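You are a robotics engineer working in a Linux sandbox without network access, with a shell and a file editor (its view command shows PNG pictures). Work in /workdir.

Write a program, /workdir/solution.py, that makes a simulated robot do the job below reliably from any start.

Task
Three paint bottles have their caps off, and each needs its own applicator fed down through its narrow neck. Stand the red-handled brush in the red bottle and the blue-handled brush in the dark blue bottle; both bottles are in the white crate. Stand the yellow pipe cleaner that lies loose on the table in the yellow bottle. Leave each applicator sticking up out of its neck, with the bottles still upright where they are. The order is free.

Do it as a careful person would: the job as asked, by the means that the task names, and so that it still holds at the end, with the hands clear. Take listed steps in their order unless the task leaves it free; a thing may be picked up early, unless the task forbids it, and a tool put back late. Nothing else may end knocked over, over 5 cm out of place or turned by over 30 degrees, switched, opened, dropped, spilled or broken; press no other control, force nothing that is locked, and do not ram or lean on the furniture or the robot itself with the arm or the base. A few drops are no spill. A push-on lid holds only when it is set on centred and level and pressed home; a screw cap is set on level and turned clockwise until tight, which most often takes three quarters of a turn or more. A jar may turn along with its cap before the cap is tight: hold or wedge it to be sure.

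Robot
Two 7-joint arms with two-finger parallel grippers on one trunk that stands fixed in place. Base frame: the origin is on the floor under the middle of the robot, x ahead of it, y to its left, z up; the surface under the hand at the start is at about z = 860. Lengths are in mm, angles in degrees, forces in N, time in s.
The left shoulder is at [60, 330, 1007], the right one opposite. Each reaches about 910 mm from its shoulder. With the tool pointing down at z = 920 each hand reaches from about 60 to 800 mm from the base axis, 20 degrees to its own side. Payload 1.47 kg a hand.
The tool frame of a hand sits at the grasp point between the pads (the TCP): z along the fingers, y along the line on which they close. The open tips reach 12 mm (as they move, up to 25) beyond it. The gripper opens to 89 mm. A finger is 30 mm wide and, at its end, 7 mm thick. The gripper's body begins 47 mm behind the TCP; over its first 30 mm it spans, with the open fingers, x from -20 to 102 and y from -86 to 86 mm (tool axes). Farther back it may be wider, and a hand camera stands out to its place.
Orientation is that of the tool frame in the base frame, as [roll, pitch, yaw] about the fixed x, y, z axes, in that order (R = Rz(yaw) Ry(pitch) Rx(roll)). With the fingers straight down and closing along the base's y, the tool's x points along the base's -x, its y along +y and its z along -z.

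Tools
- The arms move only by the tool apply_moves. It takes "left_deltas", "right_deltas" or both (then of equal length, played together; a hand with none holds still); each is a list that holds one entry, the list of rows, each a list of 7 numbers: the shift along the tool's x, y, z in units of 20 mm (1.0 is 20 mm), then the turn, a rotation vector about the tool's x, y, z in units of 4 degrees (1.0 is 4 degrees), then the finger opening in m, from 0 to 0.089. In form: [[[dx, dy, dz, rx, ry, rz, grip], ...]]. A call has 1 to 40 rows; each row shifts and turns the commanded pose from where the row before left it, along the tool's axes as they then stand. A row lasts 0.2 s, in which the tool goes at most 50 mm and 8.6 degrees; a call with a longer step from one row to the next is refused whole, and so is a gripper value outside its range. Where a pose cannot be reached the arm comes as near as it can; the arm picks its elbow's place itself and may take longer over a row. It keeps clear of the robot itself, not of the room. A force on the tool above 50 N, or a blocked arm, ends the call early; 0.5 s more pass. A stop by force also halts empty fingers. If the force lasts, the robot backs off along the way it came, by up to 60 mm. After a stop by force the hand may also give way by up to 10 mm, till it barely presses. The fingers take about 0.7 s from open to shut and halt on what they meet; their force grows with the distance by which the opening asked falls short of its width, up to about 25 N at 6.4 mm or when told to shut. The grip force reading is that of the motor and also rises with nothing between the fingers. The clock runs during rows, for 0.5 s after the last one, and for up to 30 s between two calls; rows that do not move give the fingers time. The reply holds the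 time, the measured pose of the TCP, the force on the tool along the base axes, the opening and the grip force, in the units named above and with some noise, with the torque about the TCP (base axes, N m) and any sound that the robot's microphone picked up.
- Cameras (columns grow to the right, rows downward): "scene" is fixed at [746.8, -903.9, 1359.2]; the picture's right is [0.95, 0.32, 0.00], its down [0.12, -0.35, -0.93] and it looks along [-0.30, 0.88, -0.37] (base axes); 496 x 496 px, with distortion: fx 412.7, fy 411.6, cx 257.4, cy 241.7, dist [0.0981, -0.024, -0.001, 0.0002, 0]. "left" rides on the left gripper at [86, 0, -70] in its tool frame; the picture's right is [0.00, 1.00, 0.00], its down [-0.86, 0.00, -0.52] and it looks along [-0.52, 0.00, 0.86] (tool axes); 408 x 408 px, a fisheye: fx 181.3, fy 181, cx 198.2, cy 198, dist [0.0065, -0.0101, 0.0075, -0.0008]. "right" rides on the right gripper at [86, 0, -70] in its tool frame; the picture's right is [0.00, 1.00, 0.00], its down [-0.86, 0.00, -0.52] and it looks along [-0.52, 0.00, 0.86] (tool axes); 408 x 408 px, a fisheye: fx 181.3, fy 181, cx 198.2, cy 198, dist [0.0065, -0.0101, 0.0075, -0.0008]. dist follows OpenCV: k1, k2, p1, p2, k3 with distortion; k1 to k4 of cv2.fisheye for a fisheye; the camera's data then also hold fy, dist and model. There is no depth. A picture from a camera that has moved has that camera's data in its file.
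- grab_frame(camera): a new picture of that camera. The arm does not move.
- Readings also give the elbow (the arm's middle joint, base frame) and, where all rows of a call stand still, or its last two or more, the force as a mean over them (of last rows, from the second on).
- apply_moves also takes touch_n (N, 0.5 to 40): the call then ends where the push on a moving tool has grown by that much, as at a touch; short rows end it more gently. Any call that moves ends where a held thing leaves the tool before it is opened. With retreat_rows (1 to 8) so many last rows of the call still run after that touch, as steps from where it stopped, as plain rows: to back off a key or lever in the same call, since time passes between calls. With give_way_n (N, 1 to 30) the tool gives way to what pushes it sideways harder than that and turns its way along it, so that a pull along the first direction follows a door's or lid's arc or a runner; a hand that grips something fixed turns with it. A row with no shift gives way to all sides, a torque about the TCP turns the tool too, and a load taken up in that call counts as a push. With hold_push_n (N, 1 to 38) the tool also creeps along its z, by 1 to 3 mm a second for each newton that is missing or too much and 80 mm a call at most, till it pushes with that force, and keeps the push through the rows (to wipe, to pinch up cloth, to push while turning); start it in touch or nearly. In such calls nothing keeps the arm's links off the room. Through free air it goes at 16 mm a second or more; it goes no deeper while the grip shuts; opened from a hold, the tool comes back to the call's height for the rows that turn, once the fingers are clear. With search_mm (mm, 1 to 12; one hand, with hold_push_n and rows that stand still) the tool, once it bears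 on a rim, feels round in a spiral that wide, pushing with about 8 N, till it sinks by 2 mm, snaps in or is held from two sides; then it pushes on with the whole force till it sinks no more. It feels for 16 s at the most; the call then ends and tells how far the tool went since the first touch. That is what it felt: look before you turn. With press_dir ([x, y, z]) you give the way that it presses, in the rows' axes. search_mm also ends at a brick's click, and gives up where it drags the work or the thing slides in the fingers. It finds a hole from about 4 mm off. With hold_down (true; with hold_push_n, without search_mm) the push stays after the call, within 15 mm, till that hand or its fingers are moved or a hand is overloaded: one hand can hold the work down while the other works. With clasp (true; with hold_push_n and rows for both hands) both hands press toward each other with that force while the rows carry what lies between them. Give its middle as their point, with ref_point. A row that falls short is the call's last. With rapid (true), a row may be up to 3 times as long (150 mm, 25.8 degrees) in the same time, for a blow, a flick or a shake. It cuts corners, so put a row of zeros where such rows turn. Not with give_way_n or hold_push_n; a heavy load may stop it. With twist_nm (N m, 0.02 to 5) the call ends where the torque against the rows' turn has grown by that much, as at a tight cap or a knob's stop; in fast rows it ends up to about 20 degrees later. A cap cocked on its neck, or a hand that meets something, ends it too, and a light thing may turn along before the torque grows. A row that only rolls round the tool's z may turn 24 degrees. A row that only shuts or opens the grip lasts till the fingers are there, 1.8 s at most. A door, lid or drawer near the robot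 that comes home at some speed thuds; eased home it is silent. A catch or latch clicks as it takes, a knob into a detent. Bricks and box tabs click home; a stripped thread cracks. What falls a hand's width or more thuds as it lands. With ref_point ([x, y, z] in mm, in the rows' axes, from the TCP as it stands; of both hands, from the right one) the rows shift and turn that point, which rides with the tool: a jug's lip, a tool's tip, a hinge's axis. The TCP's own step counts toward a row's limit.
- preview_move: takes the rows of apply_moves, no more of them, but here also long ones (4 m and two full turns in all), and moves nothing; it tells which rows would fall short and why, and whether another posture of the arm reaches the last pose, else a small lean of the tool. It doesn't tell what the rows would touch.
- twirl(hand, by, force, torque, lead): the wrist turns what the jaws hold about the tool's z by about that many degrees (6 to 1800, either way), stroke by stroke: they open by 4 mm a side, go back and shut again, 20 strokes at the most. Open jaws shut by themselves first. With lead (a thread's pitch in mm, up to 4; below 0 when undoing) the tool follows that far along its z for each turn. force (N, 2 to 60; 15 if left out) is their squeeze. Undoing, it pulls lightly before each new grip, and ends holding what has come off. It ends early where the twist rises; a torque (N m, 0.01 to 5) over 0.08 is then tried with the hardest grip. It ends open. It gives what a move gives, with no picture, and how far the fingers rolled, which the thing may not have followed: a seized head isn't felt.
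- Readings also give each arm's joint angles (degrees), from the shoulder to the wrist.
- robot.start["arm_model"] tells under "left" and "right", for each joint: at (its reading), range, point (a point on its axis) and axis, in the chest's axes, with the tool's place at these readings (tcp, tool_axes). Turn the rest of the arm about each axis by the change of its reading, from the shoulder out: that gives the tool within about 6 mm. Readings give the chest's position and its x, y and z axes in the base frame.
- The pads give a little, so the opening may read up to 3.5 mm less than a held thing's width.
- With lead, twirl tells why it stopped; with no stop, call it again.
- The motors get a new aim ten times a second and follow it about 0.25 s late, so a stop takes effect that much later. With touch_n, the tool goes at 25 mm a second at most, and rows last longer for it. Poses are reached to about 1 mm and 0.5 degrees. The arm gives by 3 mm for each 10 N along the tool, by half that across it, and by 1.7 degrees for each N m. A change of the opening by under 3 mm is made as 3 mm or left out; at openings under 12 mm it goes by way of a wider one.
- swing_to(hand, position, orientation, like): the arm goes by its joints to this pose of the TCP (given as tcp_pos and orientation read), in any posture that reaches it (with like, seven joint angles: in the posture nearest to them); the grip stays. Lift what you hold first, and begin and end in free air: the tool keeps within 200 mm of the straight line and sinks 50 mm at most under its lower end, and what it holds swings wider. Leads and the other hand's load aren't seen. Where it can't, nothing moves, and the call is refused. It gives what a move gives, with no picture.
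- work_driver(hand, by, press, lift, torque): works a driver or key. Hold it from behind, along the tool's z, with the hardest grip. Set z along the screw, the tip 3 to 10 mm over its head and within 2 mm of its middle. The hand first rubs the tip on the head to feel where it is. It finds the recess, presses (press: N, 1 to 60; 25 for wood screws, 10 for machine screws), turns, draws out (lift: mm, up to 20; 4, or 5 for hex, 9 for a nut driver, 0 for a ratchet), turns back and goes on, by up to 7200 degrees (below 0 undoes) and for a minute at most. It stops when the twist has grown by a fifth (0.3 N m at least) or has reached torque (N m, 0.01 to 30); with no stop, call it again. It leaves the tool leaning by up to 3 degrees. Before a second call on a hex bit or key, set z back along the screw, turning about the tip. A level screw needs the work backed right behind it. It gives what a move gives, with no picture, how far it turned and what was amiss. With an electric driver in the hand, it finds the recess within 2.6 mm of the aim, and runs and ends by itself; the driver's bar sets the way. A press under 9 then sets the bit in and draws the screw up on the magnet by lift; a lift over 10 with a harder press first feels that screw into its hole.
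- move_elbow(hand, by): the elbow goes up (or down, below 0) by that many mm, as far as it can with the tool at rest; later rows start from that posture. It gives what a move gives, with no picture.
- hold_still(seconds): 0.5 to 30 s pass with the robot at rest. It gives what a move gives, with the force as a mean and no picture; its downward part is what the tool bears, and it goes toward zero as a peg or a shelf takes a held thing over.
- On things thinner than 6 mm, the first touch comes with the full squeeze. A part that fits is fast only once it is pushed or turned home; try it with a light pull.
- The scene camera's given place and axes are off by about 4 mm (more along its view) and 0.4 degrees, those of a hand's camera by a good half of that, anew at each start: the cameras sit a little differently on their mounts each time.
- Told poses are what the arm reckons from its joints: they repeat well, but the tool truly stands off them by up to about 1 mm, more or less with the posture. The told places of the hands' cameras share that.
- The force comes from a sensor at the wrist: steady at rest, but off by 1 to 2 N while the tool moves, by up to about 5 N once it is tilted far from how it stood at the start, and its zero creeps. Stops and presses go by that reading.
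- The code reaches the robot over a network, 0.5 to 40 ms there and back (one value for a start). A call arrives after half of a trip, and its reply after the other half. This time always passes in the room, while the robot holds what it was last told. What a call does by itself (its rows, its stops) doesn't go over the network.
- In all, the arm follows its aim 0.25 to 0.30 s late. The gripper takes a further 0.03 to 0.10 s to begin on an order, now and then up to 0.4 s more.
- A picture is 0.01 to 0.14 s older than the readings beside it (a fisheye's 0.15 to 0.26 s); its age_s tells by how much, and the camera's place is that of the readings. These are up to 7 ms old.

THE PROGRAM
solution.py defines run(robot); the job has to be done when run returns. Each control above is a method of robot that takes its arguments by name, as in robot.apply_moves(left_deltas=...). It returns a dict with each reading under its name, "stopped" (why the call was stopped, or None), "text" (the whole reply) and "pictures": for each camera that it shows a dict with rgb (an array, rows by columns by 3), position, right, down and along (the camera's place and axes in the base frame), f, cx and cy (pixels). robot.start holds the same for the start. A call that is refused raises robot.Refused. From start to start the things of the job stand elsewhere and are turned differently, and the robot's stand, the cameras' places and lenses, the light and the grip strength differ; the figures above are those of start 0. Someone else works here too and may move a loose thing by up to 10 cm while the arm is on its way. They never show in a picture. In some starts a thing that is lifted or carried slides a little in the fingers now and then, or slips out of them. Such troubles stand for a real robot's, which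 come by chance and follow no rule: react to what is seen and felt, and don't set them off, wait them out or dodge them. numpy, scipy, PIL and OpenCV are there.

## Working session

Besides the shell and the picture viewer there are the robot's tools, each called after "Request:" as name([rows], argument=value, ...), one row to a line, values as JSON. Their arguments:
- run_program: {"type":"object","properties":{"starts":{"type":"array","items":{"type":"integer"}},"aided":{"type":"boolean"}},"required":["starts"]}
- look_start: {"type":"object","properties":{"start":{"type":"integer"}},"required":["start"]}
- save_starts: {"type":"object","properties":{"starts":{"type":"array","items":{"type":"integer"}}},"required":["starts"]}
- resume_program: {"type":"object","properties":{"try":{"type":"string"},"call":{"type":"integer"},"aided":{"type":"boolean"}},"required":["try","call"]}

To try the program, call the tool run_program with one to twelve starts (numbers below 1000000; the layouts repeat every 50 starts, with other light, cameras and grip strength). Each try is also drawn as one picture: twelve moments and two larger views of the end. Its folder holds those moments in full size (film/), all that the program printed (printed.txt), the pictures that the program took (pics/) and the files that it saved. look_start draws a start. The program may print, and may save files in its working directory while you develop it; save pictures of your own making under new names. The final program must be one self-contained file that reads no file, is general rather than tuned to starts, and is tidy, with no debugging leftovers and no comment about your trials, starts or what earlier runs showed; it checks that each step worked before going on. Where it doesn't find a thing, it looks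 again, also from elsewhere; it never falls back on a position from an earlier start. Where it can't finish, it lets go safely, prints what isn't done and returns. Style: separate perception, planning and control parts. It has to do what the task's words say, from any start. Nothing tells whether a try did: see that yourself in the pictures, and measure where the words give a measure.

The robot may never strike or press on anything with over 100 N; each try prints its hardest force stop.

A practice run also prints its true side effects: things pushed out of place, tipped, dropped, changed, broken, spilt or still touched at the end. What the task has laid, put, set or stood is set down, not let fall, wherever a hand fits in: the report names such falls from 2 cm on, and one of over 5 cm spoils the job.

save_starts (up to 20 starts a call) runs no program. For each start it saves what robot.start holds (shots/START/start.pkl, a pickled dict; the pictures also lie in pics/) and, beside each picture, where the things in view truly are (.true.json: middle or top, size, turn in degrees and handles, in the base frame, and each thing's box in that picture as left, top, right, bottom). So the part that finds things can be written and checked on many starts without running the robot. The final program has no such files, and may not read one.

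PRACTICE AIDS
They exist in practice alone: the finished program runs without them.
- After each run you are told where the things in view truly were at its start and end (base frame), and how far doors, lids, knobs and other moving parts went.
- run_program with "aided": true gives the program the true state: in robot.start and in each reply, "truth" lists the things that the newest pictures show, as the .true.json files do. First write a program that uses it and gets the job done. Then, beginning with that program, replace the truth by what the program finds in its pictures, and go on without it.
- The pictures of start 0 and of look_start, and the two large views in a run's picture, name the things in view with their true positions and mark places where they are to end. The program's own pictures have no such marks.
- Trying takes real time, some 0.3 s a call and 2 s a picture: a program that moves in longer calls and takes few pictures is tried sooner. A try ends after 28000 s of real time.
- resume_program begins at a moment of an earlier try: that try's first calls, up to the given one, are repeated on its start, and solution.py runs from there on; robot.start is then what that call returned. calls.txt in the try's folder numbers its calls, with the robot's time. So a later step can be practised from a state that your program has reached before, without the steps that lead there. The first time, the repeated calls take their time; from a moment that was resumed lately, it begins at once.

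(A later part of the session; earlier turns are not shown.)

```bash
cd /workdir && cat src/c_planning.py
```

```text
# ============================================================== planning

POLE = balls([[-85.0, 0.0, z] for z in range(760, 1700, 30)], 35.0)
SKYLINE = TABLE + 170.0  # hands and loads travel above this height
PINCH_OPENING = 24.0
CARRY_HEIGHT = TABLE + 225.0  # of the TCP above a lying applicator
STATION = np.array([430.0, 0.0])  # where an applicator changes hands
HOLD_OPENING = 36.0
HOLD_ANGLE = 60.0  # between the feeding tool and the applicator
HOLD_DEPTH = 10.0  # of the applicator beyond the feeding TCP
SPREAD = 125.0  # between the headings of the two hands as they hand over
HOVER = 50.0  # of the tip over the neck
SIDESTEP = 26.0  # of a held applicator between the two pictures that measure it


def hand_boxes(opening):
    """Boxes around a hand in its tool frame: their centres and half sizes."""
    spans = np.array([  # least x, most x, half width, least z, most z
        [-15, 15, opening / 2 + 11, -15, FINGER_REACH],  # fingers
        [-14, 14, opening / 2 + 26, -35, -15],  # knuckles
        [-14, 14, opening / 3 + 56, -85, -35],  # linkage
        [-26, 31, 52, -100, -45],  # body
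        [-37, 37, 48, -155, -100],
        [-38, 38, 45, -300, -155],  # flange
        [-57, -25, 19, -119, -82],  # box on the back
        [75, 109, 17, -98, -60],  # camera
        [30, 80, 6, -130, -85]], float)  # camera stalk
    low = np.column_stack([spans[:, 0], -spans[:, 2], spans[:, 3]])
    high = np.column_stack([spans[:, 1], spans[:, 2], spans[:, 4]])
    return (low + high) / 2, (high - low) / 2


def hand_bottom(pose, opening):
    """The height of the hand's lowest corner."""
    centres, halves = hand_boxes(opening)
    return (transform(pose, centres)[:, 2] - halves @ np.abs(pose[2, :3])).min()


def hand_clearance(pose, opening, obstacles):
    """The least distance from the hand to any of the spheres."""
    local = (obstacles[:, :3] - pose[:3, 3]) @ pose[:3, :3]
    near = np.linalg.norm(local + [0, 0, 120], axis=1) < 320
    centres, halves = hand_boxes(opening)
    outside = np.abs(local[near, None] - centres) - halves
    distance = np.linalg.norm(np.maximum(outside, 0), axis=2) + np.minimum(outside.max(axis=2), 0)
    return (distance - obstacles[near, 3:]).min(initial=100.0)


def ball_clearance(spheres, obstacles):
    squares = ((spheres[:, :3] ** 2).sum(1)[:, None] + (obstacles[:, :3] ** 2).sum(1)
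               - 2 * spheres[:, :3] @ obstacles[:, :3].T)
    distance = np.sqrt(np.maximum(squares, 0)) - spheres[:, 3:] - obstacles[:, 3]
    return distance.min(initial=100.0)


class Chain:
    """The kinematics and the shape of one arm."""

    STRAIGHT_ELBOW = 23.0
    LEVER = 200.0  # weighs turns against shifts

    def __init__(self, start, side):
        model = start["arm_model"][side]
        chest = make_pose(start["chest position"], np.transpose(start["chest axes"]))
        self.zero = np.array(model["at"])
        self.low, self.high = np.array(model["range"], float).T
        self.points = transform(chest, model["point"])
        self.axes = unit(model["axis"]) @ chest[:3, :3].T
        self.tool = chest @ pointing(model["tcp"], model["tool_axes"][2], model["tool_axes"][0])
        self.crosses = np.array([np.cross(np.eye(3), axis) for axis in self.axes])
        self.shoulder = self.points[1]
        self.low[3] = self.STRAIGHT_ELBOW + 8

    def forward(self, joints):
        """Tool poses, joint points and joint axes for rows of joint angles."""
        angles = np.radians(np.atleast_2d(joints) - self.zero)[..., None, None]
        turns = np.eye(3) + np.sin(angles) * self.crosses + (1 - np.cos(angles)) * (self.crosses @ self.crosses)
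        links = np.tile(np.eye(4), (len(angles), 7, 1, 1))
        links[..., :3, :3] = turns
        links[..., :3, 3] = self.points - np.einsum("njab,jb->nja", turns, self.points)
        for joint in range(1, 7):
            links[:, joint] = links[:, joint - 1] @ links[:, joint]
        points = np.einsum("njab,jb->nja", links[..., :3, :3], self.points) + links[..., :3, 3]
        axes = np.einsum("njab,jb->nja", links[..., :3, :3], self.axes)
        return links[:, 6] @ self.tool, points, axes

    def solve(self, goal, joints, steps, tidy=0):
        """Damped least squares toward `goal`; the first `tidy` steps also raise the elbow."""
        joints = np.array(np.atleast_2d(joints), float)
        for step in range(steps + 1):
            tools, points, axes = self.forward(joints)
            spin = Rotation.from_matrix(goal[:3, :3] @ tools[:, :3, :3].transpose(0, 2, 1)).as_rotvec()
            error = np.hstack([goal[:3, 3] - tools[:, :3, 3], self.LEVER * spin])
            miss = np.linalg.norm(error, axis=1)
            if step == steps or (step >= tidy and miss.max() < 0.3):
                return joints, miss
            moves = np.concatenate([np.cross(axes, tools[:, None, :3, 3] - points), self.LEVER * axes], axis=2)
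            inverse = moves @ np.linalg.inv(moves.transpose(0, 2, 1) @ moves + 60 * np.eye(6))
            error *= np.minimum(1, 90 / np.maximum(miss, 1e-9))[:, None]
            change = np.zeros_like(joints)
            if step < tidy:
                change = np.radians(np.clip(joints, self.low + 30, self.high - 30) - joints) * 0.3
                change[:, 2] -= 0.3 * np.radians(joints[:, 2])
                error -= np.einsum("nja,nj->na", moves, change)
            change += np.einsum("nja,na->nj", inverse, error)
            change *= np.minimum(1, 0.5 / np.abs(change).max(axis=1, keepdims=True).clip(1e-9))
            joints = np.clip(joints + np.degrees(change), self.low, self.high)

    def slack(self, joints):
        """How far the joints are from the nearest end of their ranges."""
        return np.minimum(joints - self.low, self.high - joints).min(axis=-1)

    def awkwardness(self, joints):
        """Grows as the elbow leaves its place on top, the arm twists and joints near their limits."""
        _, points, _ = self.forward(joints)
        line = unit(points[:, 5] - self.shoulder)
        elbow = points[:, 3] - self.shoulder
        elbow = unit(elbow - line * (elbow * line).sum(1, keepdims=True))
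        outward = unit(np.cross(UP, line))
        swivel = np.degrees(np.arcsin(np.abs((elbow * outward).sum(1))))
        swivel = np.where(elbow[:, 2] < -0.2, 180 - swivel, swivel)
        twist = 0.5 * np.maximum(np.abs(joints[:, 2]) - 60, 0) + 0.2 * np.abs(joints[:, 4])
        return 0.5 * swivel + twist + 2 * np.maximum(25 - self.slack(joints), 0)

    def postures(self, goal, now):
        """Distinct joint angles that reach `goal`, each with a cost, the best first."""
        base = self.axes[0, 2] * (azimuth(goal[:3, 3] - 200 * goal[:3, 2] - self.shoulder))
        seeds = [now] + [[base, -10, 0, 110, roll, pitch, spin]
                         for (roll, pitch), spin in product(((0, 70), (-90, 60), (90, 60), (0, -30)), (-110, 0, 110))]
        joints, miss = self.solve(goal, seeds, 45, tidy=30)
        joints = joints[(miss < 1) & (self.slack(joints) > 3)]
        if not len(joints):
            return []
        costs = self.awkwardness(joints) + 0.06 * np.abs(joints - now).sum(axis=1)
        found = []
        for index in np.argsort(costs):
            if all(np.abs(joints[index] - other).max() > 15 for _, other in found):
                found.append((costs[index], joints[index]))
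        return found

    def track(self, joints, poses):
        """The joint angles along a path of poses, or None where the arm cannot follow it."""
        path = []
        for pose in poses:
            (joints,), (miss,) = self.solve(pose, joints, 8)
            if miss > 1 or self.slack(joints) < 2:
                return None
            path.append(joints)

    def swings_wide(self, first, last):
        """Whether the tool strays far from the straight line between two postures."""
        points = self.forward(np.linspace(first, last, 15))[0][:, :3, 3]
        strays = np.linalg.norm(points - np.linspace(points[0], points[-1], 15), axis=1).max()
        return strays > 150 or points[:, 2].min() < min(points[0, 2], points[-1, 2]) - 35

    def link_balls(self, joints):
        """Spheres around the arm from the upper arm to the wrist."""
        (tool,), (points,), (axes,) = self.forward(joints)
        elbow, wrist = points[3], points[5]
        knee = wrist + axes[4] * ((elbow - wrist) @ axes[4])
        head = tool[:3, 3] + tool[:3, 2] * ((wrist - tool[:3, 3]) @ tool[:3, 2])
        return np.vstack([balls(np.linspace(self.shoulder, points[2], 6), 70.0),
                          balls([elbow, knee], 66.0),
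                          balls(np.linspace(knee, wrist, 9)[1:-1], 58.0),
                          balls([wrist + offset * axes[5] for offset in (-45, 0, 45)], 47.0),
                          balls([(wrist + head) / 2], 46.0)])

    def body_balls(self, joints):
        """Spheres around the whole arm with its hand, as the other arm has to see it."""
        (tool,), _, _ = self.forward(joints)
        hand = np.array([[0, 0, 5, 28], [0, 0, -25, 34], [0, 35, -65, 36], [0, -35, -65, 36], [0, 0, -100, 58],
                         [0, 0, -150, 48], [0, 0, -200, 45], [0, 0, -255, 45], [92, 0, -80, 24]], float)
        column = balls(self.shoulder - np.outer(np.arange(0, 260, 30), UP), 55.0)
        return np.vstack([self.link_balls(joints), column, balls(transform(tool, hand[:, :3]), hand[:, 3])])


@dataclass(frozen=True)
class Plan:
    """Where an arm is to go.  The label tells what it is to do from there."""
    cost: float
    pose: np.ndarray
    joints: np.ndarray
    label: object


@dataclass
class Freedom:
    """What one arm may do just now."""
    chain: Chain
    joints: np.ndarray
    obstacles: np.ndarray
    opening: float
    load: Stick = None  # in the tool frame

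    def beside(self, *spheres):
        return replace(self, obstacles=np.vstack([self.obstacles, *spheres]))

    def clearance(self, path, at_work=False):
        """The least room around the arm along a joint path.

        At work the hand may go down among the things, and its load is meant to meet them.
        """
        least = 100.0
        for joints, tool in zip(np.atleast_2d(path), self.chain.forward(path)[0]):
            spheres = self.chain.link_balls(joints)
            if self.load and not at_work:
                spheres = np.vstack([spheres, self.load.moved(tool).balls()])
            least = min(least, ball_clearance(spheres, self.obstacles), hand_clearance(tool, self.opening, self.obstacles))
            if not at_work:
                outer = spheres[np.linalg.norm(spheres[:, :3] - self.chain.shoulder, axis=1) > 200]
                least = min(least, hand_bottom(tool, self.opening) - SKYLINE, (outer[:, 2] - outer[:, 3]).min() - SKYLINE)
        return least

    def posture(self, pose, then=(), margin=15.0):
        """Cost and angles of the best clear posture for `pose` from which the work `then` is clear too."""
        if min(hand_clearance(p, self.opening, self.obstacles) for p in (pose, *then)) < margin:
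            return None
        options = []
        for cost, joints in self.chain.postures(pose, self.joints)[:3]:
            path = self.chain.track(joints, (pose, *then))
            room = -1 if path is None else min(self.clearance(path, at_work=True), self.clearance(path[0]))
            if room >= margin:
                strain = max(12 - self.chain.slack(path).min(), 0) + 0.15 * np.abs(np.diff(path, axis=0)).sum()
                options.append((cost + strain + max(30 - room, 0), joints))
        return min(options, key=lambda option: option[0], default=None)

    def plans(self, candidates, margin=15.0):
        """Yields a plan for each (penalty, pose, work after it, label) that can be done, the best first."""
        waiting = []
        for penalty, pose, then, label in sorted(candidates, key=lambda candidate: candidate[0]):
            while waiting and waiting[0].cost < penalty + 15:
                yield waiting.pop(0)
            if found := self.posture(pose, then, margin):
                waiting.append(Plan(penalty + found[0], pose, found[1], label))
                waiting.sort(key=lambda plan: plan.cost)
        yield from waiting

    def swing_is_clear(self, first, last, margin):
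        return self.clearance(np.linspace(first, last, int(np.abs(last - first).max() / 4) + 2)) >= margin

    def route(self, goal):
        """Postures to swing through, ending with `goal`, or None."""
        now = self.joints
        margin = min(20.0, self.clearance([now, goal]) - 3)
        if self.swing_is_clear(now, goal, margin):
            return [goal]
        first, middle, last = self.chain.forward([now, (now + goal) / 2, goal])[0]
        inward = unit((self.chain.shoulder - middle[:3, 3]) * [1, 1, 0])
        outward = np.array([0.0, np.sign(self.chain.shoulder[1]), 0.0])
        for lift, pull, spread in ((0, 0, 0), (60, 0, 0), (60, 100, 0), (0, 0, 120), (120, 0, 0), (60, 0, 200),
                                   (120, 150, 0), (200, 80, 0), (150, 0, 300)):
            detour = lift * UP + pull * inward + spread * outward
            (via,), _ = self.chain.solve(shifted(middle, detour), (now + goal) / 2, 12)
            (leave,), _ = self.chain.solve(shifted(first, detour), now, 12)
            (enter,), _ = self.chain.solve(shifted(last, detour), goal, 12)
            for stops in ([via, goal], [leave, goal], [enter, goal], [leave, via, enter, goal]):
                if all(self.swing_is_clear(a, b, margin) for a, b in zip([now] + stops, stops)):
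                    return stops
        return None


# -------------------------------------------------------------- looking

def plan_look(freedom, targets, eyes, dips):
    """Plans to see the targets from one of the (penalty, camera place), a little above the picture's middle."""
    candidates = []
    for (penalty, eye), dip, swerve in product(eyes, dips, (0, 25, -25, 50, -50, 80, -80)):
        pose = reaching(eye, azimuth(eye - freedom.chain.shoulder) + swerve, dip)
        sights = unit(np.atleast_2d(targets) - eye)
        x, y, z = sights.mean(axis=0) @ pose[:3, :3]
        for roll in (0.0, 0.6 * np.degrees(np.arctan2(-y, np.hypot(x, z)))):
            axes = pose[:3, :3] @ turn(UP, roll)
            right, down, along = (sights @ axes @ CAMERA_AXES).T
            aside, above = np.degrees(np.arctan2([right, -down], along))
            off = np.hypot(aside, above - 12).max()
            behind_hand = (above < -16) | ((above < -3) & (np.abs(aside) > 12))
            if off < 40 and not behind_hand.any():
                cost = penalty + 0.15 * abs(swerve) + 0.02 * off ** 2 + 0.1 * abs(roll)
                candidates.append((cost, with_camera_at(eye, make_pose(eye, axes)), (), None))
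    return freedom.plans(candidates, margin=18.0)


def plan_side_view(freedom, tool, foot, top):
    """Plans to see an upright stick from `foot` to `top`, across the plane of the fingers that hold it."""
    angles = (45, 65, 90, 110, 125, 140, -45, -65, -90, -110, -125, -140)
    eyes = [(0.6 * abs(abs(angle) - 90) + 0.15 * (distance - 150) + 0.1 * lift,
             top + lift * UP + distance * heading(azimuth(tool[:3, 2]) + angle))
            for angle, distance, lift in product(angles, (150, 190, 230), (25, 60))]
    return plan_look(freedom, [foot, top], eyes, (5, 15, 28))


# -------------------------------------------------------------- picking up and laying down

def pinch_pose(stick, place, camera_side):
    """The tool pose, straight down with the finger tips on the table, around a lying stick."""
    point = stick.at(place)
    return pointing([point[0], point[1], TABLE + FINGER_REACH], -UP, camera_side * stick.axis)


def rising(pose):
    return shifted(pose, max(CARRY_HEIGHT - pose[2, 3], 0.0) * UP)


def plan_pinch(freedom, stick, places, margin):
    """Plans that end above a clear pinch; the label is the pinching pose."""
    candidates = []
    for place, side in product(places, (1, -1)):
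        pose = pinch_pose(stick, place, side)
        way_down = between(rising(pose), pose, 25)
        room = min(hand_clearance(p, freedom.opening, freedom.obstacles) for p in way_down)
        if room >= margin:
            penalty = 0.4 * abs(place - stick.kind.pinch_at[0]) + 3 * max(22 - room, 0)
            candidates.append((penalty, rising(pose), way_down, pose))
    return freedom.plans(candidates, margin)


def holding_pose(load, tip, axis, ahead):
    """The tool pose that puts `load` at `tip` along `axis`, the fingers pointing toward `ahead`."""
    return pointing(tip, axis, ahead) @ np.linalg.inv(pointing(load.tip, load.axis, UP))


def plan_lay_down(freedom):
    """Plans that end above a free spot for the load; the label is the pose in which it lies there."""
    load, candidates = freedom.load, []
    for x, y, direction in product((330, 380, 430), (-120, -60, 0, 60, 120), range(0, 360, 45)):
        pose = holding_pose(load, [x, y, 0] - load.kind.length / 2 * heading(direction), heading(direction), -UP)
        spheres = load.moved(pose).balls()
        bottom = min(hand_bottom(pose, freedom.opening), (spheres[:, 2] - spheres[:, 3]).min())
        pose = shifted(pose, (TABLE - bottom) * UP)
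        room = ball_clearance(load.moved(pose).balls(), freedom.obstacles)
        if room > 25:
            above = shifted(pose, 200 * UP)
            candidates.append((100 - room + 0.1 * np.hypot(x - 380, y), above, between(above, pose, 40), pose))
    return freedom.plans(candidates)


# -------------------------------------------------------------- handing over

def station_pose(load, direction):
    """The pose in which the picking hand holds its load upright, tip down, for the other hand."""
    pose = holding_pose(load, [*STATION, SKYLINE + 35], UP, heading(direction))
    return shifted(pose, max(SKYLINE + 30 - hand_bottom(pose, 0.0), 0.0) * UP)


def hold_pose(stick, direction):
    """The pose in which the feeding hand, coming toward `direction`, grips the upper end."""
    ahead = across(heading(direction), stick.axis)
    z = np.sin(np.radians(HOLD_ANGLE)) * ahead - np.cos(np.radians(HOLD_ANGLE)) * stick.axis
    return pointing(stick.at(stick.kind.hold_at) - HOLD_DEPTH * z, z, stick.axis)


def plan_take(freedom, stick, giving_pose):
    """Plans from which to close in on the offered stick; the label is the gripping pose."""
    candidates = []
    for swerve in (0, 15, -15, -35):
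        pose = hold_pose(stick, azimuth(giving_pose[:3, 2]) - SPREAD + swerve)
        ready = backed_off(pose, 70)
        candidates.append((abs(swerve), ready, between(ready, pose, 35), pose))
    apart = np.linalg.norm(freedom.obstacles[:, :3] - giving_pose[:3, 3], axis=1) > 40
    return replace(freedom, obstacles=freedom.obstacles[apart], opening=HOLD_OPENING).plans(candidates, margin=5.0)


def plan_offer(giver, taker):
    """Plans to hold the load at the station in a way that suits both arms."""
    candidates = []
    for bias in (0, 15, -15, 30, -30):
        pose = station_pose(giver.load, SPREAD / 2 + bias)
        found = giver.posture(pose)
        takes = plan_take(taker.beside(giver.chain.body_balls(found[1])), giver.load.moved(pose), pose) if found else ()
        candidates += [(take.cost + 0.3 * abs(bias), pose, (), None) for take in islice(takes, 1)]
    return giver.plans(candidates)


# -------------------------------------------------------------- feeding

@dataclass(frozen=True)
class Feed:
    """The way into a neck: the fingers point toward `direction`, the stick leans back by `lean`."""
    neck: np.ndarray
    direction: float
    lean: float

    def pose(self, load, depth):
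        """The tool pose with the tip `depth` down the neck; the lean fades so that it misses the wall."""
        lean = min(np.radians(self.lean), np.arctan2(10.0, max(depth, 1.0)))
        axis = np.cos(lean) * UP - np.sin(lean) * heading(self.direction)
        return holding_pose(load, self.neck - depth * axis, axis, heading(self.direction))

    def path(self, load, first, last, step):
        depths = np.linspace(first, last, int(np.ceil(abs(last - first) / step)) + 2)[1:]
        return [self.pose(load, depth) for depth in depths]

    def way_in(self, load, step):
        return [self.pose(load, -HOVER)] + self.path(load, -HOVER, min(deepest_feed(load), BOTTLE_DEPTH), step)

    def waiting_pose(self, load):
        return shifted(self.pose(load, -HOVER), -SIDESTEP * heading(self.direction))


def deepest_feed(load):
    """How deep the tip can go with the fingers still clear of the rim."""
    corners = np.array([[x, 0, FINGER_REACH] for x in (-15, 15)])
    return ((corners - load.tip) @ load.axis).min() - 2.5


def plan_feed(freedom, neck):
    """Plans that end with the load waiting over this neck; the label is the feed."""
    load, candidates = freedom.load, []
    for swerve, lean in product((0, 15, -15, 35, -35, 60, -60), (0, 6, 12, 18)):
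        feed = Feed(neck, azimuth(neck - freedom.chain.shoulder) + swerve, lean)
        candidates.append((0.4 * abs(swerve) + 0.7 * lean, feed.waiting_pose(load), feed.way_in(load, 25), feed))
    return freedom.plans(candidates, margin=6.0)
```

```bash
cd /workdir && cat src/d_control.py src/e_job.py
```

```text
# ============================================================== control

class Arm:
    """Moves one arm.  Both arms share the latest readings."""

    def __init__(self, robot, side, readings):
        self.robot, self.side, self.readings = robot, side, readings
        self.chain = Chain(robot.start, side)
        self.asked_pose, self.asked_opening = self.pose, self.opening
        self.gripped_at = None  # the opening as the fingers shut on the load
        self.mount_error = None  # of the camera, in the tool frame
        self.load = None  # the stick in the fingers, in the tool frame

    @property
    def pose(self):
        angles = self.readings[self.side + "_orientation"]
        return make_pose(self.readings[self.side + "_tcp_pos"],
                         Rotation.from_euler("xyz", angles, degrees=True).as_matrix())

    @property
    def joints(self):
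        return np.array(self.readings[self.side + "_joint angles"])

    @property
    def opening(self):
        return self.readings[self.side + "_opening"]

    @property
    def held(self):
        """The load in the base frame."""
        return self.load.moved(self.pose)

    def grips_something(self):
        return 0.7 < self.opening < 14

    def check_load(self):
        if self.load and not self.grips_something():
            name, self.load = self.load.kind.name, None
            raise Setback(f"the {name} slipped out of the {self.side} hand")

    def rows(self, poses):
        rows, last = [], self.asked_pose
        for pose in poses:
            step = np.linalg.inv(last) @ pose
            spin = Rotation.from_matrix(step[:3, :3]).as_rotvec(degrees=True)
            rows.append([*map(float, step[:3, 3] / 20), *map(float, spin / 4), self.asked_opening / 1000])
            last = pose
        return rows

    def note(self, reply, pose):
        """Takes in the reply to a move toward `pose`."""
        self.readings.update(reply)
        distance, angle = gap(self.pose, pose)
        self.asked_pose = self.pose if reply["stopped"] or distance > 2.5 or angle > 1 else pose
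        self.check_load()

    def follow(self, poses, **options):
        """Goes through closely spaced poses; tells why it stopped early, or None."""
        for first in range(0, len(poses), 40):
            part = poses[first:first + 40]
            try:
                self.note(self.robot.apply_moves(**{self.side + "_deltas": [self.rows(part)]}, **options), part[-1])
            except self.robot.Refused as refusal:
                raise Setback(f"the {self.side} arm would not move: {refusal}") from None
            if self.readings["stopped"]:
                break
        return self.readings["stopped"]

    def expect(self, pose):
        distance, angle = gap(self.pose, pose)
        if distance > 8 or angle > 4:
            raise Setback(f"the {self.side} hand ended {distance:.0f} mm and {angle:.0f} degrees off its aim"
                          f" (stopped: {self.readings['stopped']})")

    def line(self, pose, step=30.0):
        """Goes straight to `pose` through free air."""
        self.follow(between(self.asked_pose, pose, step, 6.0))
        self.expect(pose)

    def feel(self, poses, force=2.5):
        """Follows the poses; tells whether a touch ended the move."""
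        return self.follow(poses, touch_n=force) is not None

    def swing(self, joints, pose=None):
        """Goes by the joints; a wide or refused swing is made in halves."""
        pose = self.chain.forward(joints)[0][0] if pose is None else pose
        if not self.chain.swings_wide(self.joints, joints):
            try:
                self.note(self.robot.swing_to(hand=self.side, position=pose[:3, 3].tolist(),
                                              orientation=roll_pitch_yaw(pose), like=joints.tolist()), pose)
                return self.expect(pose)
            except self.robot.Refused as refusal:
                if np.abs(joints - self.joints).max() < 25:
                    raise Setback(f"the {self.side} arm would not swing: {refusal}") from None
        self.swing((self.joints + joints) / 2)
        self.swing(joints, pose)

    def open(self, opening):
        self.load = None
        if abs(self.opening - opening) > 3:
            self.asked_opening = opening
            self.follow([self.asked_pose])

    def grip(self, stick):
        """Shuts the fingers on a stick; tells whether they caught it."""
        self.asked_opening = 0.0
        if self.follow([self.asked_pose]):
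            self.follow([self.asked_pose])
        if self.grips_something():
            self.load, self.gripped_at = stick.moved(np.linalg.inv(self.pose)), self.opening
        return self.load is not None

    def look(self):
        picture = self.robot.grab_frame(camera=self.side)["pictures"][self.side]
        if self.mount_error is None:
            self.mount_error = find_mount_error(View(picture, self.pose, self.opening, np.zeros(3)))
        return View(picture, self.pose, self.opening, self.mount_error)


# ============================================================== the job

WIDE_OPEN = 89.0
KINDS = (BLUE_BRUSH, RED_BRUSH, PIPE_CLEANER)  # the far bottle first, so that no brush is in the way

# Areas to search, as centre and reach, and sets of camera places that overlook them.
FRONT = ((400.0, 0.0), (270.0, 380.0))
BACK = ((820.0, 50.0), (170.0, 250.0))
FRONT_EYES = (((380, 220), (450, 160), (380, 100), (520, 160)),
              ((330, 150), (440, 300), (590, 250), (580, 110)))
BACK_EYES = (((720, 150), (770, 60), (720, -30)),
             ((780, 220), (820, 120), (800, 20), (740, -110)))


class Job:
    """Does the steps in turn and keeps track of where the things are."""

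    def __init__(self, robot):
        readings = dict(robot.start)
        self.left, self.right = Arm(robot, "left", readings), Arm(robot, "right", readings)
        self.lying = {}  # sticks on the table, by kind
        self.standing = {}  # sticks in their bottles, by kind
        self.necks = {}  # centres of the rims, by colour
        self.measured = None  # the colour of the neck that is known exactly
        self.clutter = np.zeros((0, 4))

    # ---------------------------------------------------------- getting about

    def other(self, arm):
        return self.right if arm is self.left else self.left

    def freedom(self, arm, without=None, alone=False):
        """The arm among all that is known, but for one stick or bottle and, if alone, the other arm."""
        spheres = [POLE, self.clutter]
        spheres += [bottle_balls(neck) for colour, neck in self.necks.items() if colour != without]
        spheres += [stick.balls() for kind, stick in self.lying.items() if kind != without]
        spheres += [stick.balls() + [0, 0, 0, 10] for stick in self.standing.values()]
        other = self.other(arm)
        if not alone:
            spheres.append(other.chain.body_balls(other.joints))
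        return Freedom(arm.chain, arm.joints, np.vstack(spheres), arm.asked_opening, arm.load)

    def reach(self, arm, plans):
        """Swings the arm to the best plan to which there is a clear way; returns that plan, or None."""
        freedom, other = self.freedom(arm), self.other(arm)
        if other.load:
            freedom = freedom.beside(other.held.balls())
        for plan in islice(plans, 25):
            if stops := freedom.route(plan.joints):
                for stop in stops[:-1]:
                    arm.swing(stop)
                arm.swing(plan.joints, plan.pose)
                return plan
        return None

    def travel(self, arm, plans, purpose):
        """Like `reach`, where it has to work; returns the plan's label."""
        plan = self.reach(arm, plans)
        if plan is None:
            raise Setback(f"the {arm.side} arm has no clear way to {purpose}")
        return plan.label

    def park(self, arm):
        side = np.sign(arm.chain.shoulder[1])
        if side * arm.pose[1, 3] < 450:
            candidates = [(shift + lift, reaching([330, side * (470 + shift), TABLE + 340 + lift], 20 * side, 75), (), None)
                          for shift, lift in product((0, 80), (0, 60))]
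            self.travel(arm, self.freedom(arm).plans(candidates), "rest")

    def get_clear(self):
        """After a setback: lifts whatever is low, straight out of where it is."""
        for arm in (self.left, self.right):
            if not arm.grips_something():
                arm.load = None
            bottom = min(hand_bottom(arm.pose, arm.opening), arm.held.tip[2] if arm.load else np.inf)
            way = arm.held.axis if arm.load and arm.held.axis[2] > 0.8 else UP
            if bottom < SKYLINE + 15:
                arm.line(shifted(arm.pose, (SKYLINE + 25 - bottom) * way), 15)

    # ---------------------------------------------------------- finding things

    def survey(self, eyes):
        """Pictures of the front of the table, a list for each empty hand."""
        views = {arm: [] for arm in (self.left, self.right) if not arm.load}
        for (x, y), arm in product(eyes, views):
            arm.open(WIDE_OPEN)
            side = np.sign(arm.chain.shoulder[1])
            eye = np.array([x, side * y + 50, TABLE + 340])
            pose = with_camera_at(eye, reaching(eye, -20 * side, 75))
            if self.reach(arm, self.freedom(arm).plans([(0.0, pose, (), None)])):
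                views[arm].append(arm.look())
        return [taken for taken in views.values() if taken]

    def search_table(self, enough):
        """Finds what lies on the table, the yellow bottle and what stands in the way, till `enough()`."""
        held = [arm.load.kind for arm in (self.left, self.right) if arm.load]
        views = []
        for eyes in FRONT_EYES:
            groups = self.survey(eyes)
            views += sum(groups, [])
            if groups:
                self.lying = {kind: stick for kind in KINDS if kind not in (*self.standing, *held)
                              and (stick := find_lying(kind, views, *FRONT))}
                neck = find_neck("yellow", views, *FRONT)
                if neck is not None and PIPE_CLEANER not in self.standing:
                    self.necks["yellow"] = neck
                self.clutter = columns(np.vstack([find_clutter(group, *FRONT) for group in groups]), self.necks.values())
            if enough():
                return

    def search_crate(self, arm, colour):
        views = []
        for eyes in BACK_EYES:
            for x, y in eyes:
                eye = np.array([x, y, TABLE + 370.0])
                if self.reach(arm, plan_look(self.freedom(arm), eye + [110, 0, -220], [(0.0, eye)], (35, 50))):
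                    views.append(arm.look())
            for wanted in ("blue", "red"):
                neck = find_neck(wanted, views, *BACK) if views and wanted not in self.necks else None
                if neck is not None:
                    self.necks[wanted] = neck
            if colour in self.necks:
                return

    def locate(self, kind):
        """Sees to it that the stick's place on the table is known."""
        if kind not in self.lying:
            self.search_table(lambda: kind in self.lying and "yellow" in self.necks)
        if kind not in self.lying:
            raise Setback(f"the {kind.name} is not to be seen on the table")

    def measure_neck(self, colour):
        """Looks down the neck from close by, if it can with the hand that is going to feed it."""
        arm = self.right if self.left.load else self.left
        self.park(self.other(arm))
        arm.open(WIDE_OPEN)
        if colour == "yellow" and colour not in self.necks:
            self.search_table(lambda: colour in self.necks)
            self.park(self.other(arm))
        elif colour not in self.necks:
            self.search_crate(arm, colour)
        if colour not in self.necks:
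            raise Setback(f"the {colour} bottle is not to be seen")
        neck, views = self.necks[colour], []
        back = azimuth(arm.chain.shoulder - neck)
        for offset in (55 * heading(back + 60), 55 * heading(back - 60), 5 * heading(back)):
            eyes = [(shift + lift, neck + offset + shift * heading(back) + (180 + lift) * UP)
                    for shift, lift in product((0, 20, 45), (0, 40))]
            if self.reach(arm, plan_look(self.freedom(arm), neck, eyes, (30, 45, 60))):
                views.append(arm.look())
        neck = confirm_neck(colour, views, self.necks.pop(colour)) if views else None
        if neck is None:
            raise Setback(f"the {colour} bottle is not where it was seen")
        self.necks[colour], self.measured = neck, colour

    def measure_load(self, holder, watcher, pose, slide):
        """Moves the holder on to `pose` before the watcher's eye and corrects its load by what is seen.

        The stick may have slid by as much as `slide`.  Returns the two sightings.
        """
        first = watcher.look(), holder.pose
        holder.line(pose, 13)
        second = watcher.look(), holder.pose
        found = find_held(holder.load, [first, second], [second[0], first[0]], slide)
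        if found is None:
            raise Setback(f"the {holder.load.kind.name} is not to be seen in the {holder.side} hand")
        holder.load = found
        return [first, second]

    # ---------------------------------------------------------- picking up

    def pinch(self, arm, kind, pose):
        """Comes down on a lying stick, looking twice on the way; tells whether it is in the hand."""
        known, view = self.lying.pop(kind), arm.look()
        stick = find_lying(kind, [view], known.at(kind.length / 2), (130, 130))
        if not stick or min(stick.offset_from(known), stick.flipped().offset_from(known)) > kind.dyed_from + 20:
            return False
        arm.open(PINCH_OPENING)
        blocked = arm.feel(between(arm.pose, shifted(pose, 30 * UP), 5.0), 4.0)
        stick = None if blocked else confirm_lying(known, arm.look())
        if stick:
            pose = pinch_pose(stick, stick.place_of(pose[:3, 3]), np.sign(pose[:3, 0] @ stick.axis))
            arm.line(shifted(pose, 14 * UP), 12)
            near = shifted(pose, 3 * UP)
            arm.feel(between(arm.pose, near, 3.0) + between(near, shifted(pose, -3 * UP), 0.75))
            if arm.pose[2, 3] > near[2, 3] or not arm.grip(stick):
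                arm.open(PINCH_OPENING)
        arm.line(rising(arm.pose))
        return arm.load is not None

    def lay_down(self, arm):
        kind = arm.load.kind
        self.park(self.other(arm))
        pose = self.travel(arm, plan_lay_down(self.freedom(arm)), f"lay the {kind.name} down")
        near = shifted(pose, 15 * UP)
        arm.feel(between(arm.pose, near, 5.0) + between(near, pose, 1.5))
        if arm.pose[2, 3] > pose[2, 3] + 20:
            self.clutter = np.vstack([self.clutter, arm.held.balls()])
            raise Setback(f"something is in the way of laying the {kind.name} down")
        arm.open(PINCH_OPENING + 6)
        arm.line(rising(arm.pose))

    def pick_up(self, kind):
        """Ends with the stick in the right hand; one that lies awkwardly is first laid in the open."""
        _, lowest, highest = kind.pinch_at
        anywhere = np.arange(15, kind.length - 5, 8.0)
        for _ in range(6):
            self.locate(kind)
            for arm, places, margin in ((self.right, np.arange(lowest, highest + 1, 5.0), 6.0),
                                        (self.right, anywhere, 3.0), (self.left, anywhere, 3.0)):
                self.park(self.other(arm))
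                arm.open(WIDE_OPEN)
                freedom = replace(self.freedom(arm, without=kind), opening=PINCH_OPENING)
                if plan := self.reach(arm, plan_pinch(freedom, self.lying[kind], places, margin)):
                    break
            else:
                del self.lying[kind]
                raise Setback(f"no hand can reach the {kind.name}")
            if self.pinch(arm, kind, plan.label):
                if places is not anywhere:
                    return
                self.lay_down(arm)
        raise Setback(f"the {kind.name} could not be picked up")

    # ---------------------------------------------------------- handing over

    def offer(self):
        """The right hand holds the stick upright at the station, and the left one sees how it sits."""
        giver, taker = self.right, self.left
        kind = giver.load.kind
        taker.open(WIDE_OPEN)
        for _ in range(3):
            self.park(taker)
            self.travel(giver, plan_offer(self.freedom(giver), self.freedom(taker, alone=True)), "offer its load")
            pose = backed_off(giver.pose, SIDESTEP)
            stick = giver.load.moved(backed_off(giver.pose, SIDESTEP / 2))
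            freedom = self.freedom(taker).beside(stick.balls() + [0, 0, 0, SIDESTEP / 2])
            self.travel(taker, plan_side_view(freedom, pose, stick.tip, stick.at(kind.length + 10)), "see the offered stick")
            sightings = self.measure_load(giver, taker, pose, kind.dyed_from + 30)
            giver.load = right_way_round(giver.load, sightings)
            if not 5 < giver.load.place_of(FINGER_REACH * UP) < kind.hold_at - 40:
                self.lay_down(giver)
                raise Setback(f"the {kind.name} sits too far along in the right hand to be handed over")
            if angle_between(giver.held.axis, UP) < 12 and any(plan_take(self.freedom(taker), giver.held, giver.pose)):
                return
        raise Setback(f"the {kind.name} keeps turning in the right hand")

    def hand_over(self):
        giver, taker = self.right, self.left
        self.offer()
        taker.open(HOLD_OPENING)
        pose = self.travel(taker, plan_take(self.freedom(taker), giver.held, giver.pose), "take the stick")
        taker.line(backed_off(pose, 40), 15)
        taker.line(pose, 12)
        giver.check_load()
        stick = giver.held
        if not taker.grip(stick):
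            taker.open(HOLD_OPENING)
            taker.line(backed_off(pose, 70))
            raise Setback(f"the left hand missed the {stick.kind.name}")
        giver.open(HOLD_OPENING)
        giver.line(backed_off(giver.pose, 90))
        taker.check_load()

    # ---------------------------------------------------------- feeding

    def watch_feed(self, feed):
        """Puts the right camera where it sees the stick go into the neck."""
        feeder, watcher = self.left, self.right
        poses = feed.way_in(feeder.load, 60)
        postures = feeder.chain.track(feeder.joints, poses + [backed_off(poses[-1], 90)])
        freedom = self.freedom(watcher).beside(feeder.held.balls(), feeder.load.moved(poses[0]).balls(),
                                               *map(feeder.chain.body_balls, [] if postures is None else postures))
        self.travel(watcher, plan_side_view(freedom, poses[0], feed.neck, feed.neck + 160 * UP), "watch the neck")

    def aim(self, colour):
        """Brings the tip over the neck; returns the feed and a picture of the empty neck."""
        feeder = self.left
        for _ in range(4):
            self.park(self.right)
            self.right.open(WIDE_OPEN)
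            feed = self.travel(feeder, plan_feed(self.freedom(feeder, without=colour), self.necks[colour]),
                               f"reach the {colour} bottle")
            self.watch_feed(feed)
            expected = feeder.load
            views = [view for view, _ in self.measure_load(feeder, self.right, feed.pose(expected, -HOVER), 35)]
            if not is_in_place(colour, views, feed.neck):
                self.measured = None
                raise Setback(f"the {colour} bottle is no longer to be seen where it was")
            if feeder.load.offset_from(expected) < 18:
                feeder.line(feed.pose(feeder.load, -HOVER), 12)
                return feed, views[0]
        raise Setback(f"the {feeder.load.kind.name} keeps moving in the left hand")

    def enter(self, feed, backdrop):
        """Puts the tip through the neck."""
        feeder, name = self.left, self.left.load.kind.name
        feeder.line(feed.pose(feeder.load, -20), 10)
        if feeder.feel(feed.path(feeder.load, -20, 30, 2.5)):
            self.measured = None
            raise Setback(f"the {name} met something at the neck")
        seen = find_held(feeder.load, [(self.right.look(), feeder.pose)], [backdrop])
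        if seen and distance_to_axis(seen.moved(feeder.pose), feed.neck) > NECK_RADIUS:
            self.measured = None
            raise Setback(f"the {name} went past the neck")

    def lower(self, feed):
        """Goes down till the tip touches the floor or the fingers are just over the rim."""
        feeder, load = self.left, self.left.load
        last = min(deepest_feed(load), BOTTLE_DEPTH + 15)
        slow = min(last, BOTTLE_DEPTH) - 12
        touched = feeder.feel(feed.path(load, 30, slow, 5.0) + feed.path(load, slow, last, 1.0))
        depth = feeder.held.place_of(feed.neck)
        if depth < slow - 5 or (not touched and last == BOTTLE_DEPTH + 15):
            raise Setback(f"the {load.kind.name} found no floor where it should, at a depth of {depth:.0f} mm")
        if touched:
            feeder.line(shifted(feeder.pose, 1.5 * UP))

    def feed(self, kind):
        feeder, watcher = self.left, self.right
        feed, backdrop = self.aim(kind.colour)
        if deepest_feed(feeder.load) < kind.least_depth or feeder.opening > feeder.gripped_at + 1.5:
            self.lay_down(feeder)
            raise Setback(f"the {kind.name} sits badly in the left hand")
        self.enter(feed, backdrop)
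        self.lower(feed)
        self.standing[kind] = feeder.held
        feeder.open(55.0)
        feeder.line(backed_off(feeder.pose, 90), 15)
        if not is_standing(kind, feed.neck, watcher.look(), backdrop):
            del self.standing[kind]
            raise Setback(f"the {kind.name} is not to be seen in the neck")

    # ---------------------------------------------------------- all of it

    def stand(self, kind):
        """Carries on with one applicator from wherever it is now."""
        self.get_clear()
        if not (self.left.load or self.right.load):
            self.locate(kind)
        if self.measured != kind.colour:
            self.measure_neck(kind.colour)
        if not (self.left.load or self.right.load):
            self.pick_up(kind)
        if not self.left.load:
            self.hand_over()
        self.feed(kind)

    def let_go(self):
        """Lays down whatever is still in a hand."""
        self.get_clear()
        for arm in (self.left, self.right):
            if arm.load:
                self.lay_down(arm)

    def rest(self):
        self.get_clear()
        for arm in (self.right, self.left):
            self.park(arm)


def persist(step, tries):
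    """Runs a step till it works, at most so many times."""
    for _ in range(tries):
        try:
            return step()
        except Setback as setback:
            print(f"Setback: {setback}.")


def run(robot):
    job = Job(robot)
    for kind in KINDS:
        for _ in range(2):
            if kind not in job.standing:
                persist(lambda: job.stand(kind), 4)
                persist(job.let_go, 3)
    persist(job.rest, 3)
    missing = [kind for kind in KINDS if kind not in job.standing]
    for kind in missing:
        print(f"Not done: the {kind.name} does not stand in the {kind.colour} bottle.")
    if not missing:
        print("Done: all three applicators stand in their bottles.")
```

```bash
cd /workdir && cat dev/hook.py dev/lib.py dev/score.py dev/p.sh dev/pics.py; ls runs | tail -30
```

```text
# ---- development recorder
import pickle as _pickle, time as _time, traceback as _tb
_seen = []; _notes = []; _depth = [0]; _rec = [None]
def _freeze(x):
    if isinstance(x, View): return ('@view', [n for n, e in enumerate(_rec[0].log, 1) if e[0] == 'grab_frame' and e[2]['pictures'][e[1]['camera']]['rgb'] is x.rgb][0])
    if isinstance(x, Kind): return ('@kind', x.name)
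    if isinstance(x, Stick): return ('@stick', x.kind.name, x.tip, x.axis, x.bend)
    if isinstance(x, Match): return ('@match', x.score, _freeze(x.stick))
    if isinstance(x, (list, tuple)): return [_freeze(y) for y in x]
    return x
def _spy(f):
    def g(*a):
        _depth[0] += 1
        try: r = f(*a)
        finally: _depth[0] -= 1
        if not _depth[0]: _seen.append((f.__name__, len(_rec[0].log), _freeze(a), _freeze(r), [fr.name for fr in _tb.extract_stack()[:-1] if fr.filename.endswith('solution.py')]))
        return r
    return g
for _n in 'find_lying confirm_lying find_held right_way_round fit_hook find_neck confirm_neck is_in_place is_standing find_clutter'.split():
    if _n in globals(): globals()[_n] = _spy(globals()[_n])
_print = print
def print(*a):
    if a and str(a[0]).startswith(('Setback', 'Not done', 'Done')): _notes.append(f'#{len(_rec[0].log)} {a[0]}')
    _print(*a)
class _Rec:
    def __init__(s, robot):
        s._r = robot; s.start = robot.start; s.Refused = robot.Refused; s.log = []; s.truth = robot.start.get('truth')
    def __getattr__(s, name):
        f = getattr(s._r, name)
        def call(**k):
            who = [fr.name for fr in _tb.extract_stack()[:-1] if fr.filename.endswith('solution.py')]
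            try: r = f(**k)
            except s.Refused as e:
                s.log.append((name, k, str(e), who)); print(f'  #{len(s.log)} refused', name, e); raise
            s.log.append((name, k, r, who))
            if 'truth' in r: s.truth = r['truth']
            if name in ('apply_moves', 'swing_to'):
                for h in ('left', 'right'):
                    if k.get('hand') == h or h + '_deltas' in k:
                        extra = [l for l in r['text'].split('\n') if 'sound' in l or 'heard' in l]
                        print(f"  #{len(s.log)} {r['time']:.0f}s {name[:5]} {'/'.join(w for w in who[2:] if w not in ('follow',))} {h[0]}", r[h + '_tcp_pos'], 'q', [int(x) for x in r[h + '_joint angles']], 'F', r[h + '_ft_force'], 'w', r[h + '_opening'], (r['stopped'] or '')[:90], *extra)
            elif name == 'grab_frame':
                print(f"  #{len(s.log)} pic {k['camera']} {'/'.join(who[2:])}")
            return r
        return call
_run = run
def run(robot):
    rec = _rec[0] = _Rec(robot); t = _time.process_time()
    try: _run(rec)
    finally:
        _pickle.dump((robot.start, rec.log), open('log.pkl', 'wb')); _pickle.dump(_seen, open('seen.pkl', 'wb'))
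        _print('.' * 2600); _print('\n'.join(_notes)); _print('cpu', round(_time.process_time() - t, 1))
import glob, pickle, sys, numpy as np
src = ''.join(open(f).read() for f in sorted(glob.glob('/workdir/src/*.py')))
open('/tmp/srcall.py','w').write(src)
sys.path.insert(0,'/tmp')
import importlib, srcall
from srcall import *
np.set_printoptions(precision=1, suppress=True, linewidth=170)
def load(run):
    return pickle.load(open(glob.glob(f'/workdir/runs/{run}*/log.pkl'.replace('/.*', ''))[0], 'rb'))
def pose_of(r, side):
    return make_pose(r[side + '_tcp_pos'], Rotation.from_euler('xyz', r[side + '_orientation'], degrees=True).as_matrix())
def view_of(log, n, err=np.zeros(3)):
    e = log[n - 1]; side = e[1]['camera']
    r = [x[2] for x in log[:n] if isinstance(x[2], dict) and side + '_tcp_pos' in x[2]][-1]
    return View(e[2]['pictures'][side], pose_of(r, side), r[side + '_opening'], err)
def save(name, ims, cols=None, sc=1):
    ims = [np.asarray(i) for i in ims]
    ims = [np.dstack([i] * 3) if i.ndim == 2 else i for i in ims]
    ims = [cv2.resize(np.clip(i, 0, 255).astype(np.uint8), None, fx=sc, fy=sc, interpolation=cv2.INTER_LINEAR) for i in ims]
    cols = cols or len(ims); h = max(i.shape[0] for i in ims) + 2; w = max(i.shape[1] for i in ims) + 2; rows = (len(ims) + cols - 1) // cols
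    c = np.zeros((rows * h, cols * w, 3), np.uint8)
    for k, i in enumerate(ims): c[k // cols * h:k // cols * h + i.shape[0], k % cols * w:k % cols * w + i.shape[1]] = i
    cv2.imwrite('/workdir/v/' + name + '.png', c[:, :, ::-1])
def readings_at(log, n):
    return [x[2] for x in log[:n] if isinstance(x[2], dict) and 'left_tcp_pos' in x[2]][-1]
class Run:
    def __init__(s, run):
        s.start, s.log = load(run); s.err = {}
        for n, e in enumerate(s.log, 1):
            if e[0] == 'grab_frame' and e[1]['camera'] not in s.err: s.err[e[1]['camera']] = find_mount_error(view_of(s.log, n))
    def view(s, n): return view_of(s.log, n, s.err[s.log[n - 1][1]['camera']])
    def pose(s, n, side): return pose_of(readings_at(s.log, n), side)
    def truth(s, n, name=None): return [t for t in s.log[n - 1][2].get('truth', []) if name in (None, t['name'])]
    def pics(s, who): return [n for n, e in enumerate(s.log, 1) if e[0] == 'grab_frame' and who in '/'.join(e[3])]
KIND = {k.name: k for k in KINDS}
def thaw(R, x):
    if isinstance(x, tuple) and x and isinstance(x[0], str) and x[0][0] == '@':
        if x[0] == '@view': return R.view(x[1])
        if x[0] == '@kind': return KIND[x[1]]
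        if x[0] == '@stick': return Stick(KIND[x[1]], *x[2:])
        if x[0] == '@match': return Match(x[1], thaw(R, x[2]))
    if isinstance(x, list): return [thaw(R, y) for y in x]
    return x
def seen_of(run): return pickle.load(open(glob.glob(f'/workdir/runs/{run}*/seen.pkl'.replace('/.*', ''))[0], 'rb'))
def truth_near(R, n, name, near):
    ts = [t for k in (n, n - 1) for t in R.truth(k, name)][:None if not R.truth(n, name) else len(R.truth(n, name))]
    return min(ts, key=lambda t: np.linalg.norm(np.array(t.get('centre', t.get('top'))) - near), default=None)
def stick_error(R, n, st):
    """along, across, yaw error of a stick in the base frame"""
    c = st.at(83.5) + 9 * st.bend if st.kind.hook else st.at(112.5)
    t = truth_near(R, n, 'pipe cleaner' if st.kind.hook else 'art brush', c)
    if t is None: return None
    d = c - t['centre']; a = d @ st.axis
    if abs(st.axis[2]) < .3: e = ((azimuth(st.axis) - t['yaw']) % 360 - 180) if not st.kind.hook else np.nan
    else: e = (azimuth(st.bend) - t["yaw"] - 78 + 180) % 360 - 180 if st.kind.hook else np.nan
    tilt = angle_between(st.axis, UP) - (t['tilt'] if st.kind.hook else 90 - t['tilt'])
    return a, np.linalg.norm(d - a * st.axis), e, tilt
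def neck_truth(R, n, colour):
    for k in range(n, 0, -1):
        if isinstance(R.log[k - 1][2], dict) and (t := R.truth(k, 'paint ' + colour)): return np.array(t[0]['top']) + 142 * UP
"""score.py [-r] names runs...: compares perception results with the truth; -r recomputes them with src."""
import sys; sys.path.insert(0, '/workdir/dev')
from lib import *
import srcall as S
redo = '-r' in sys.argv; args = [a for a in sys.argv[1:] if a[0] != '-']
names = args[0].split(','); runs = [os.path.basename(d) for a in args[1:] for d in sorted(glob.glob(f'/workdir/runs/{a}*'))] if (os := __import__('os')) else None
only = [a[2:] for a in sys.argv if a.startswith('-k')]
scores = []
def spy(f):
    def g(*a, **k):
        r = f(*a, **k); scores.append(r.score if isinstance(r, Match) else r[1]); return r
    return g
S.search_stick = spy(S.search_stick); S.match_neck = spy(S.match_neck)
fmt = lambda e: 'no truth' if e is None else 'along %5.1f across %4.1f yaw %5.0f tilt %4.1f' % e
for run in runs:
    R = Run(run + '/../' + run) if False else Run(run + '/.')
    for name, n, a, r, who in seen_of(run + '/.'):
        if name not in names and names != ['all']: continue
        a = thaw(R, a); r = thaw(R, r); scores.clear()
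        what = a[0] if isinstance(a[0], str) else a[0].name if isinstance(a[0], Kind) else a[0].kind.name if isinstance(a[0], Stick) else ''
        if only and only[0] not in what: continue
        if redo: r = getattr(S, name)(*a)
        if isinstance(r, Match): scores.append(r.score); r = r.stick
        out = str(r)
        if name in ('find_lying', 'confirm_lying') and r: out = fmt(stick_error(R, n, r))
        elif name in ('find_held', 'right_way_round', 'fit_hook') and r: out = fmt(stick_error(R, n, r.moved(a[1][-1][1]))) + ' | guess ' + fmt(stick_error(R, n, a[0].moved(a[1][-1][1])))
        elif name in ('find_neck', 'confirm_neck') and r is not None: t = neck_truth(R, n, a[0]); out = str(r - t) if t is not None else f'at {r}'
        elif name == 'find_clutter': out = str(len(r))
        print(f'{run[:3]}/{run[9:]:2} #{n:<3} {name[:13]:13} {what[:4]:4} {who[-2 if who[-1] in ("measure_load", "search_table") else -1][:7]:7} {out}', ' '.join('%.2f' % s for s in scores))
#!/bin/sh
# p.sh run from to
sed 's/persist\/<lambda>\/stand\///; s/travel\/reach\/swing/~/; s/ stopped in row/ STOP/' /workdir/runs/$1/printed.txt | sed -n "$2,$3p" | cut -c1-${4:-150}
import sys, glob, pickle, cv2, numpy as np
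# pics.py run out scale cols n[:x0,y0,x1,y1]...
S = pickle.load(open(glob.glob(f'/workdir/runs/{sys.argv[1]}*/log.pkl')[0], 'rb'))[1]
out = sys.argv[2]; sc = float(sys.argv[3]); cols = int(sys.argv[4]); ims = []
tags = sys.argv[5:]
crop0 = None
for t in tags:
    crop = crop0
    if t.startswith('crop='): crop0 = [int(x) for x in t[5:].split(',')]; continue
    if ':' in t: t, c = t.split(':'); crop = [int(x) for x in c.split(',')]
    e = S[int(t) - 1]; im = e[2]['pictures'][e[1]['camera']]['rgb'][:, :, ::-1]
    if crop: im = im[crop[1]:crop[3], crop[0]:crop[2]]
    im = cv2.resize(im, None, fx=sc, fy=sc, interpolation=cv2.INTER_CUBIC); cv2.putText(im, t + e[1]['camera'][0], (3, 14), 0, 0.55, (0, 255, 0), 1); ims.append(im)
h = max(i.shape[0] for i in ims); w = max(i.shape[1] for i in ims); rows = (len(ims) + cols - 1) // cols
c = np.zeros((rows * h, cols * w, 3), np.uint8)
for k, i in enumerate(ims): c[k // cols * h:k // cols * h + i.shape[0], k % cols * w:k % cols * w + i.shape[1]] = i
cv2.imwrite(out, c)
003_start2
004_start2
005_start2
006_start2
007_start2
008_start2
009_start2
010_start2
011_start2
012_start0
012_start1
012_start3
012_start4
012_start5
012_start6
013_start10
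013_start11
013_start12
013_start13
013_start14
013_start15
013_start16
013_start17
013_start18
013_start7
013_start8
013_start9
```

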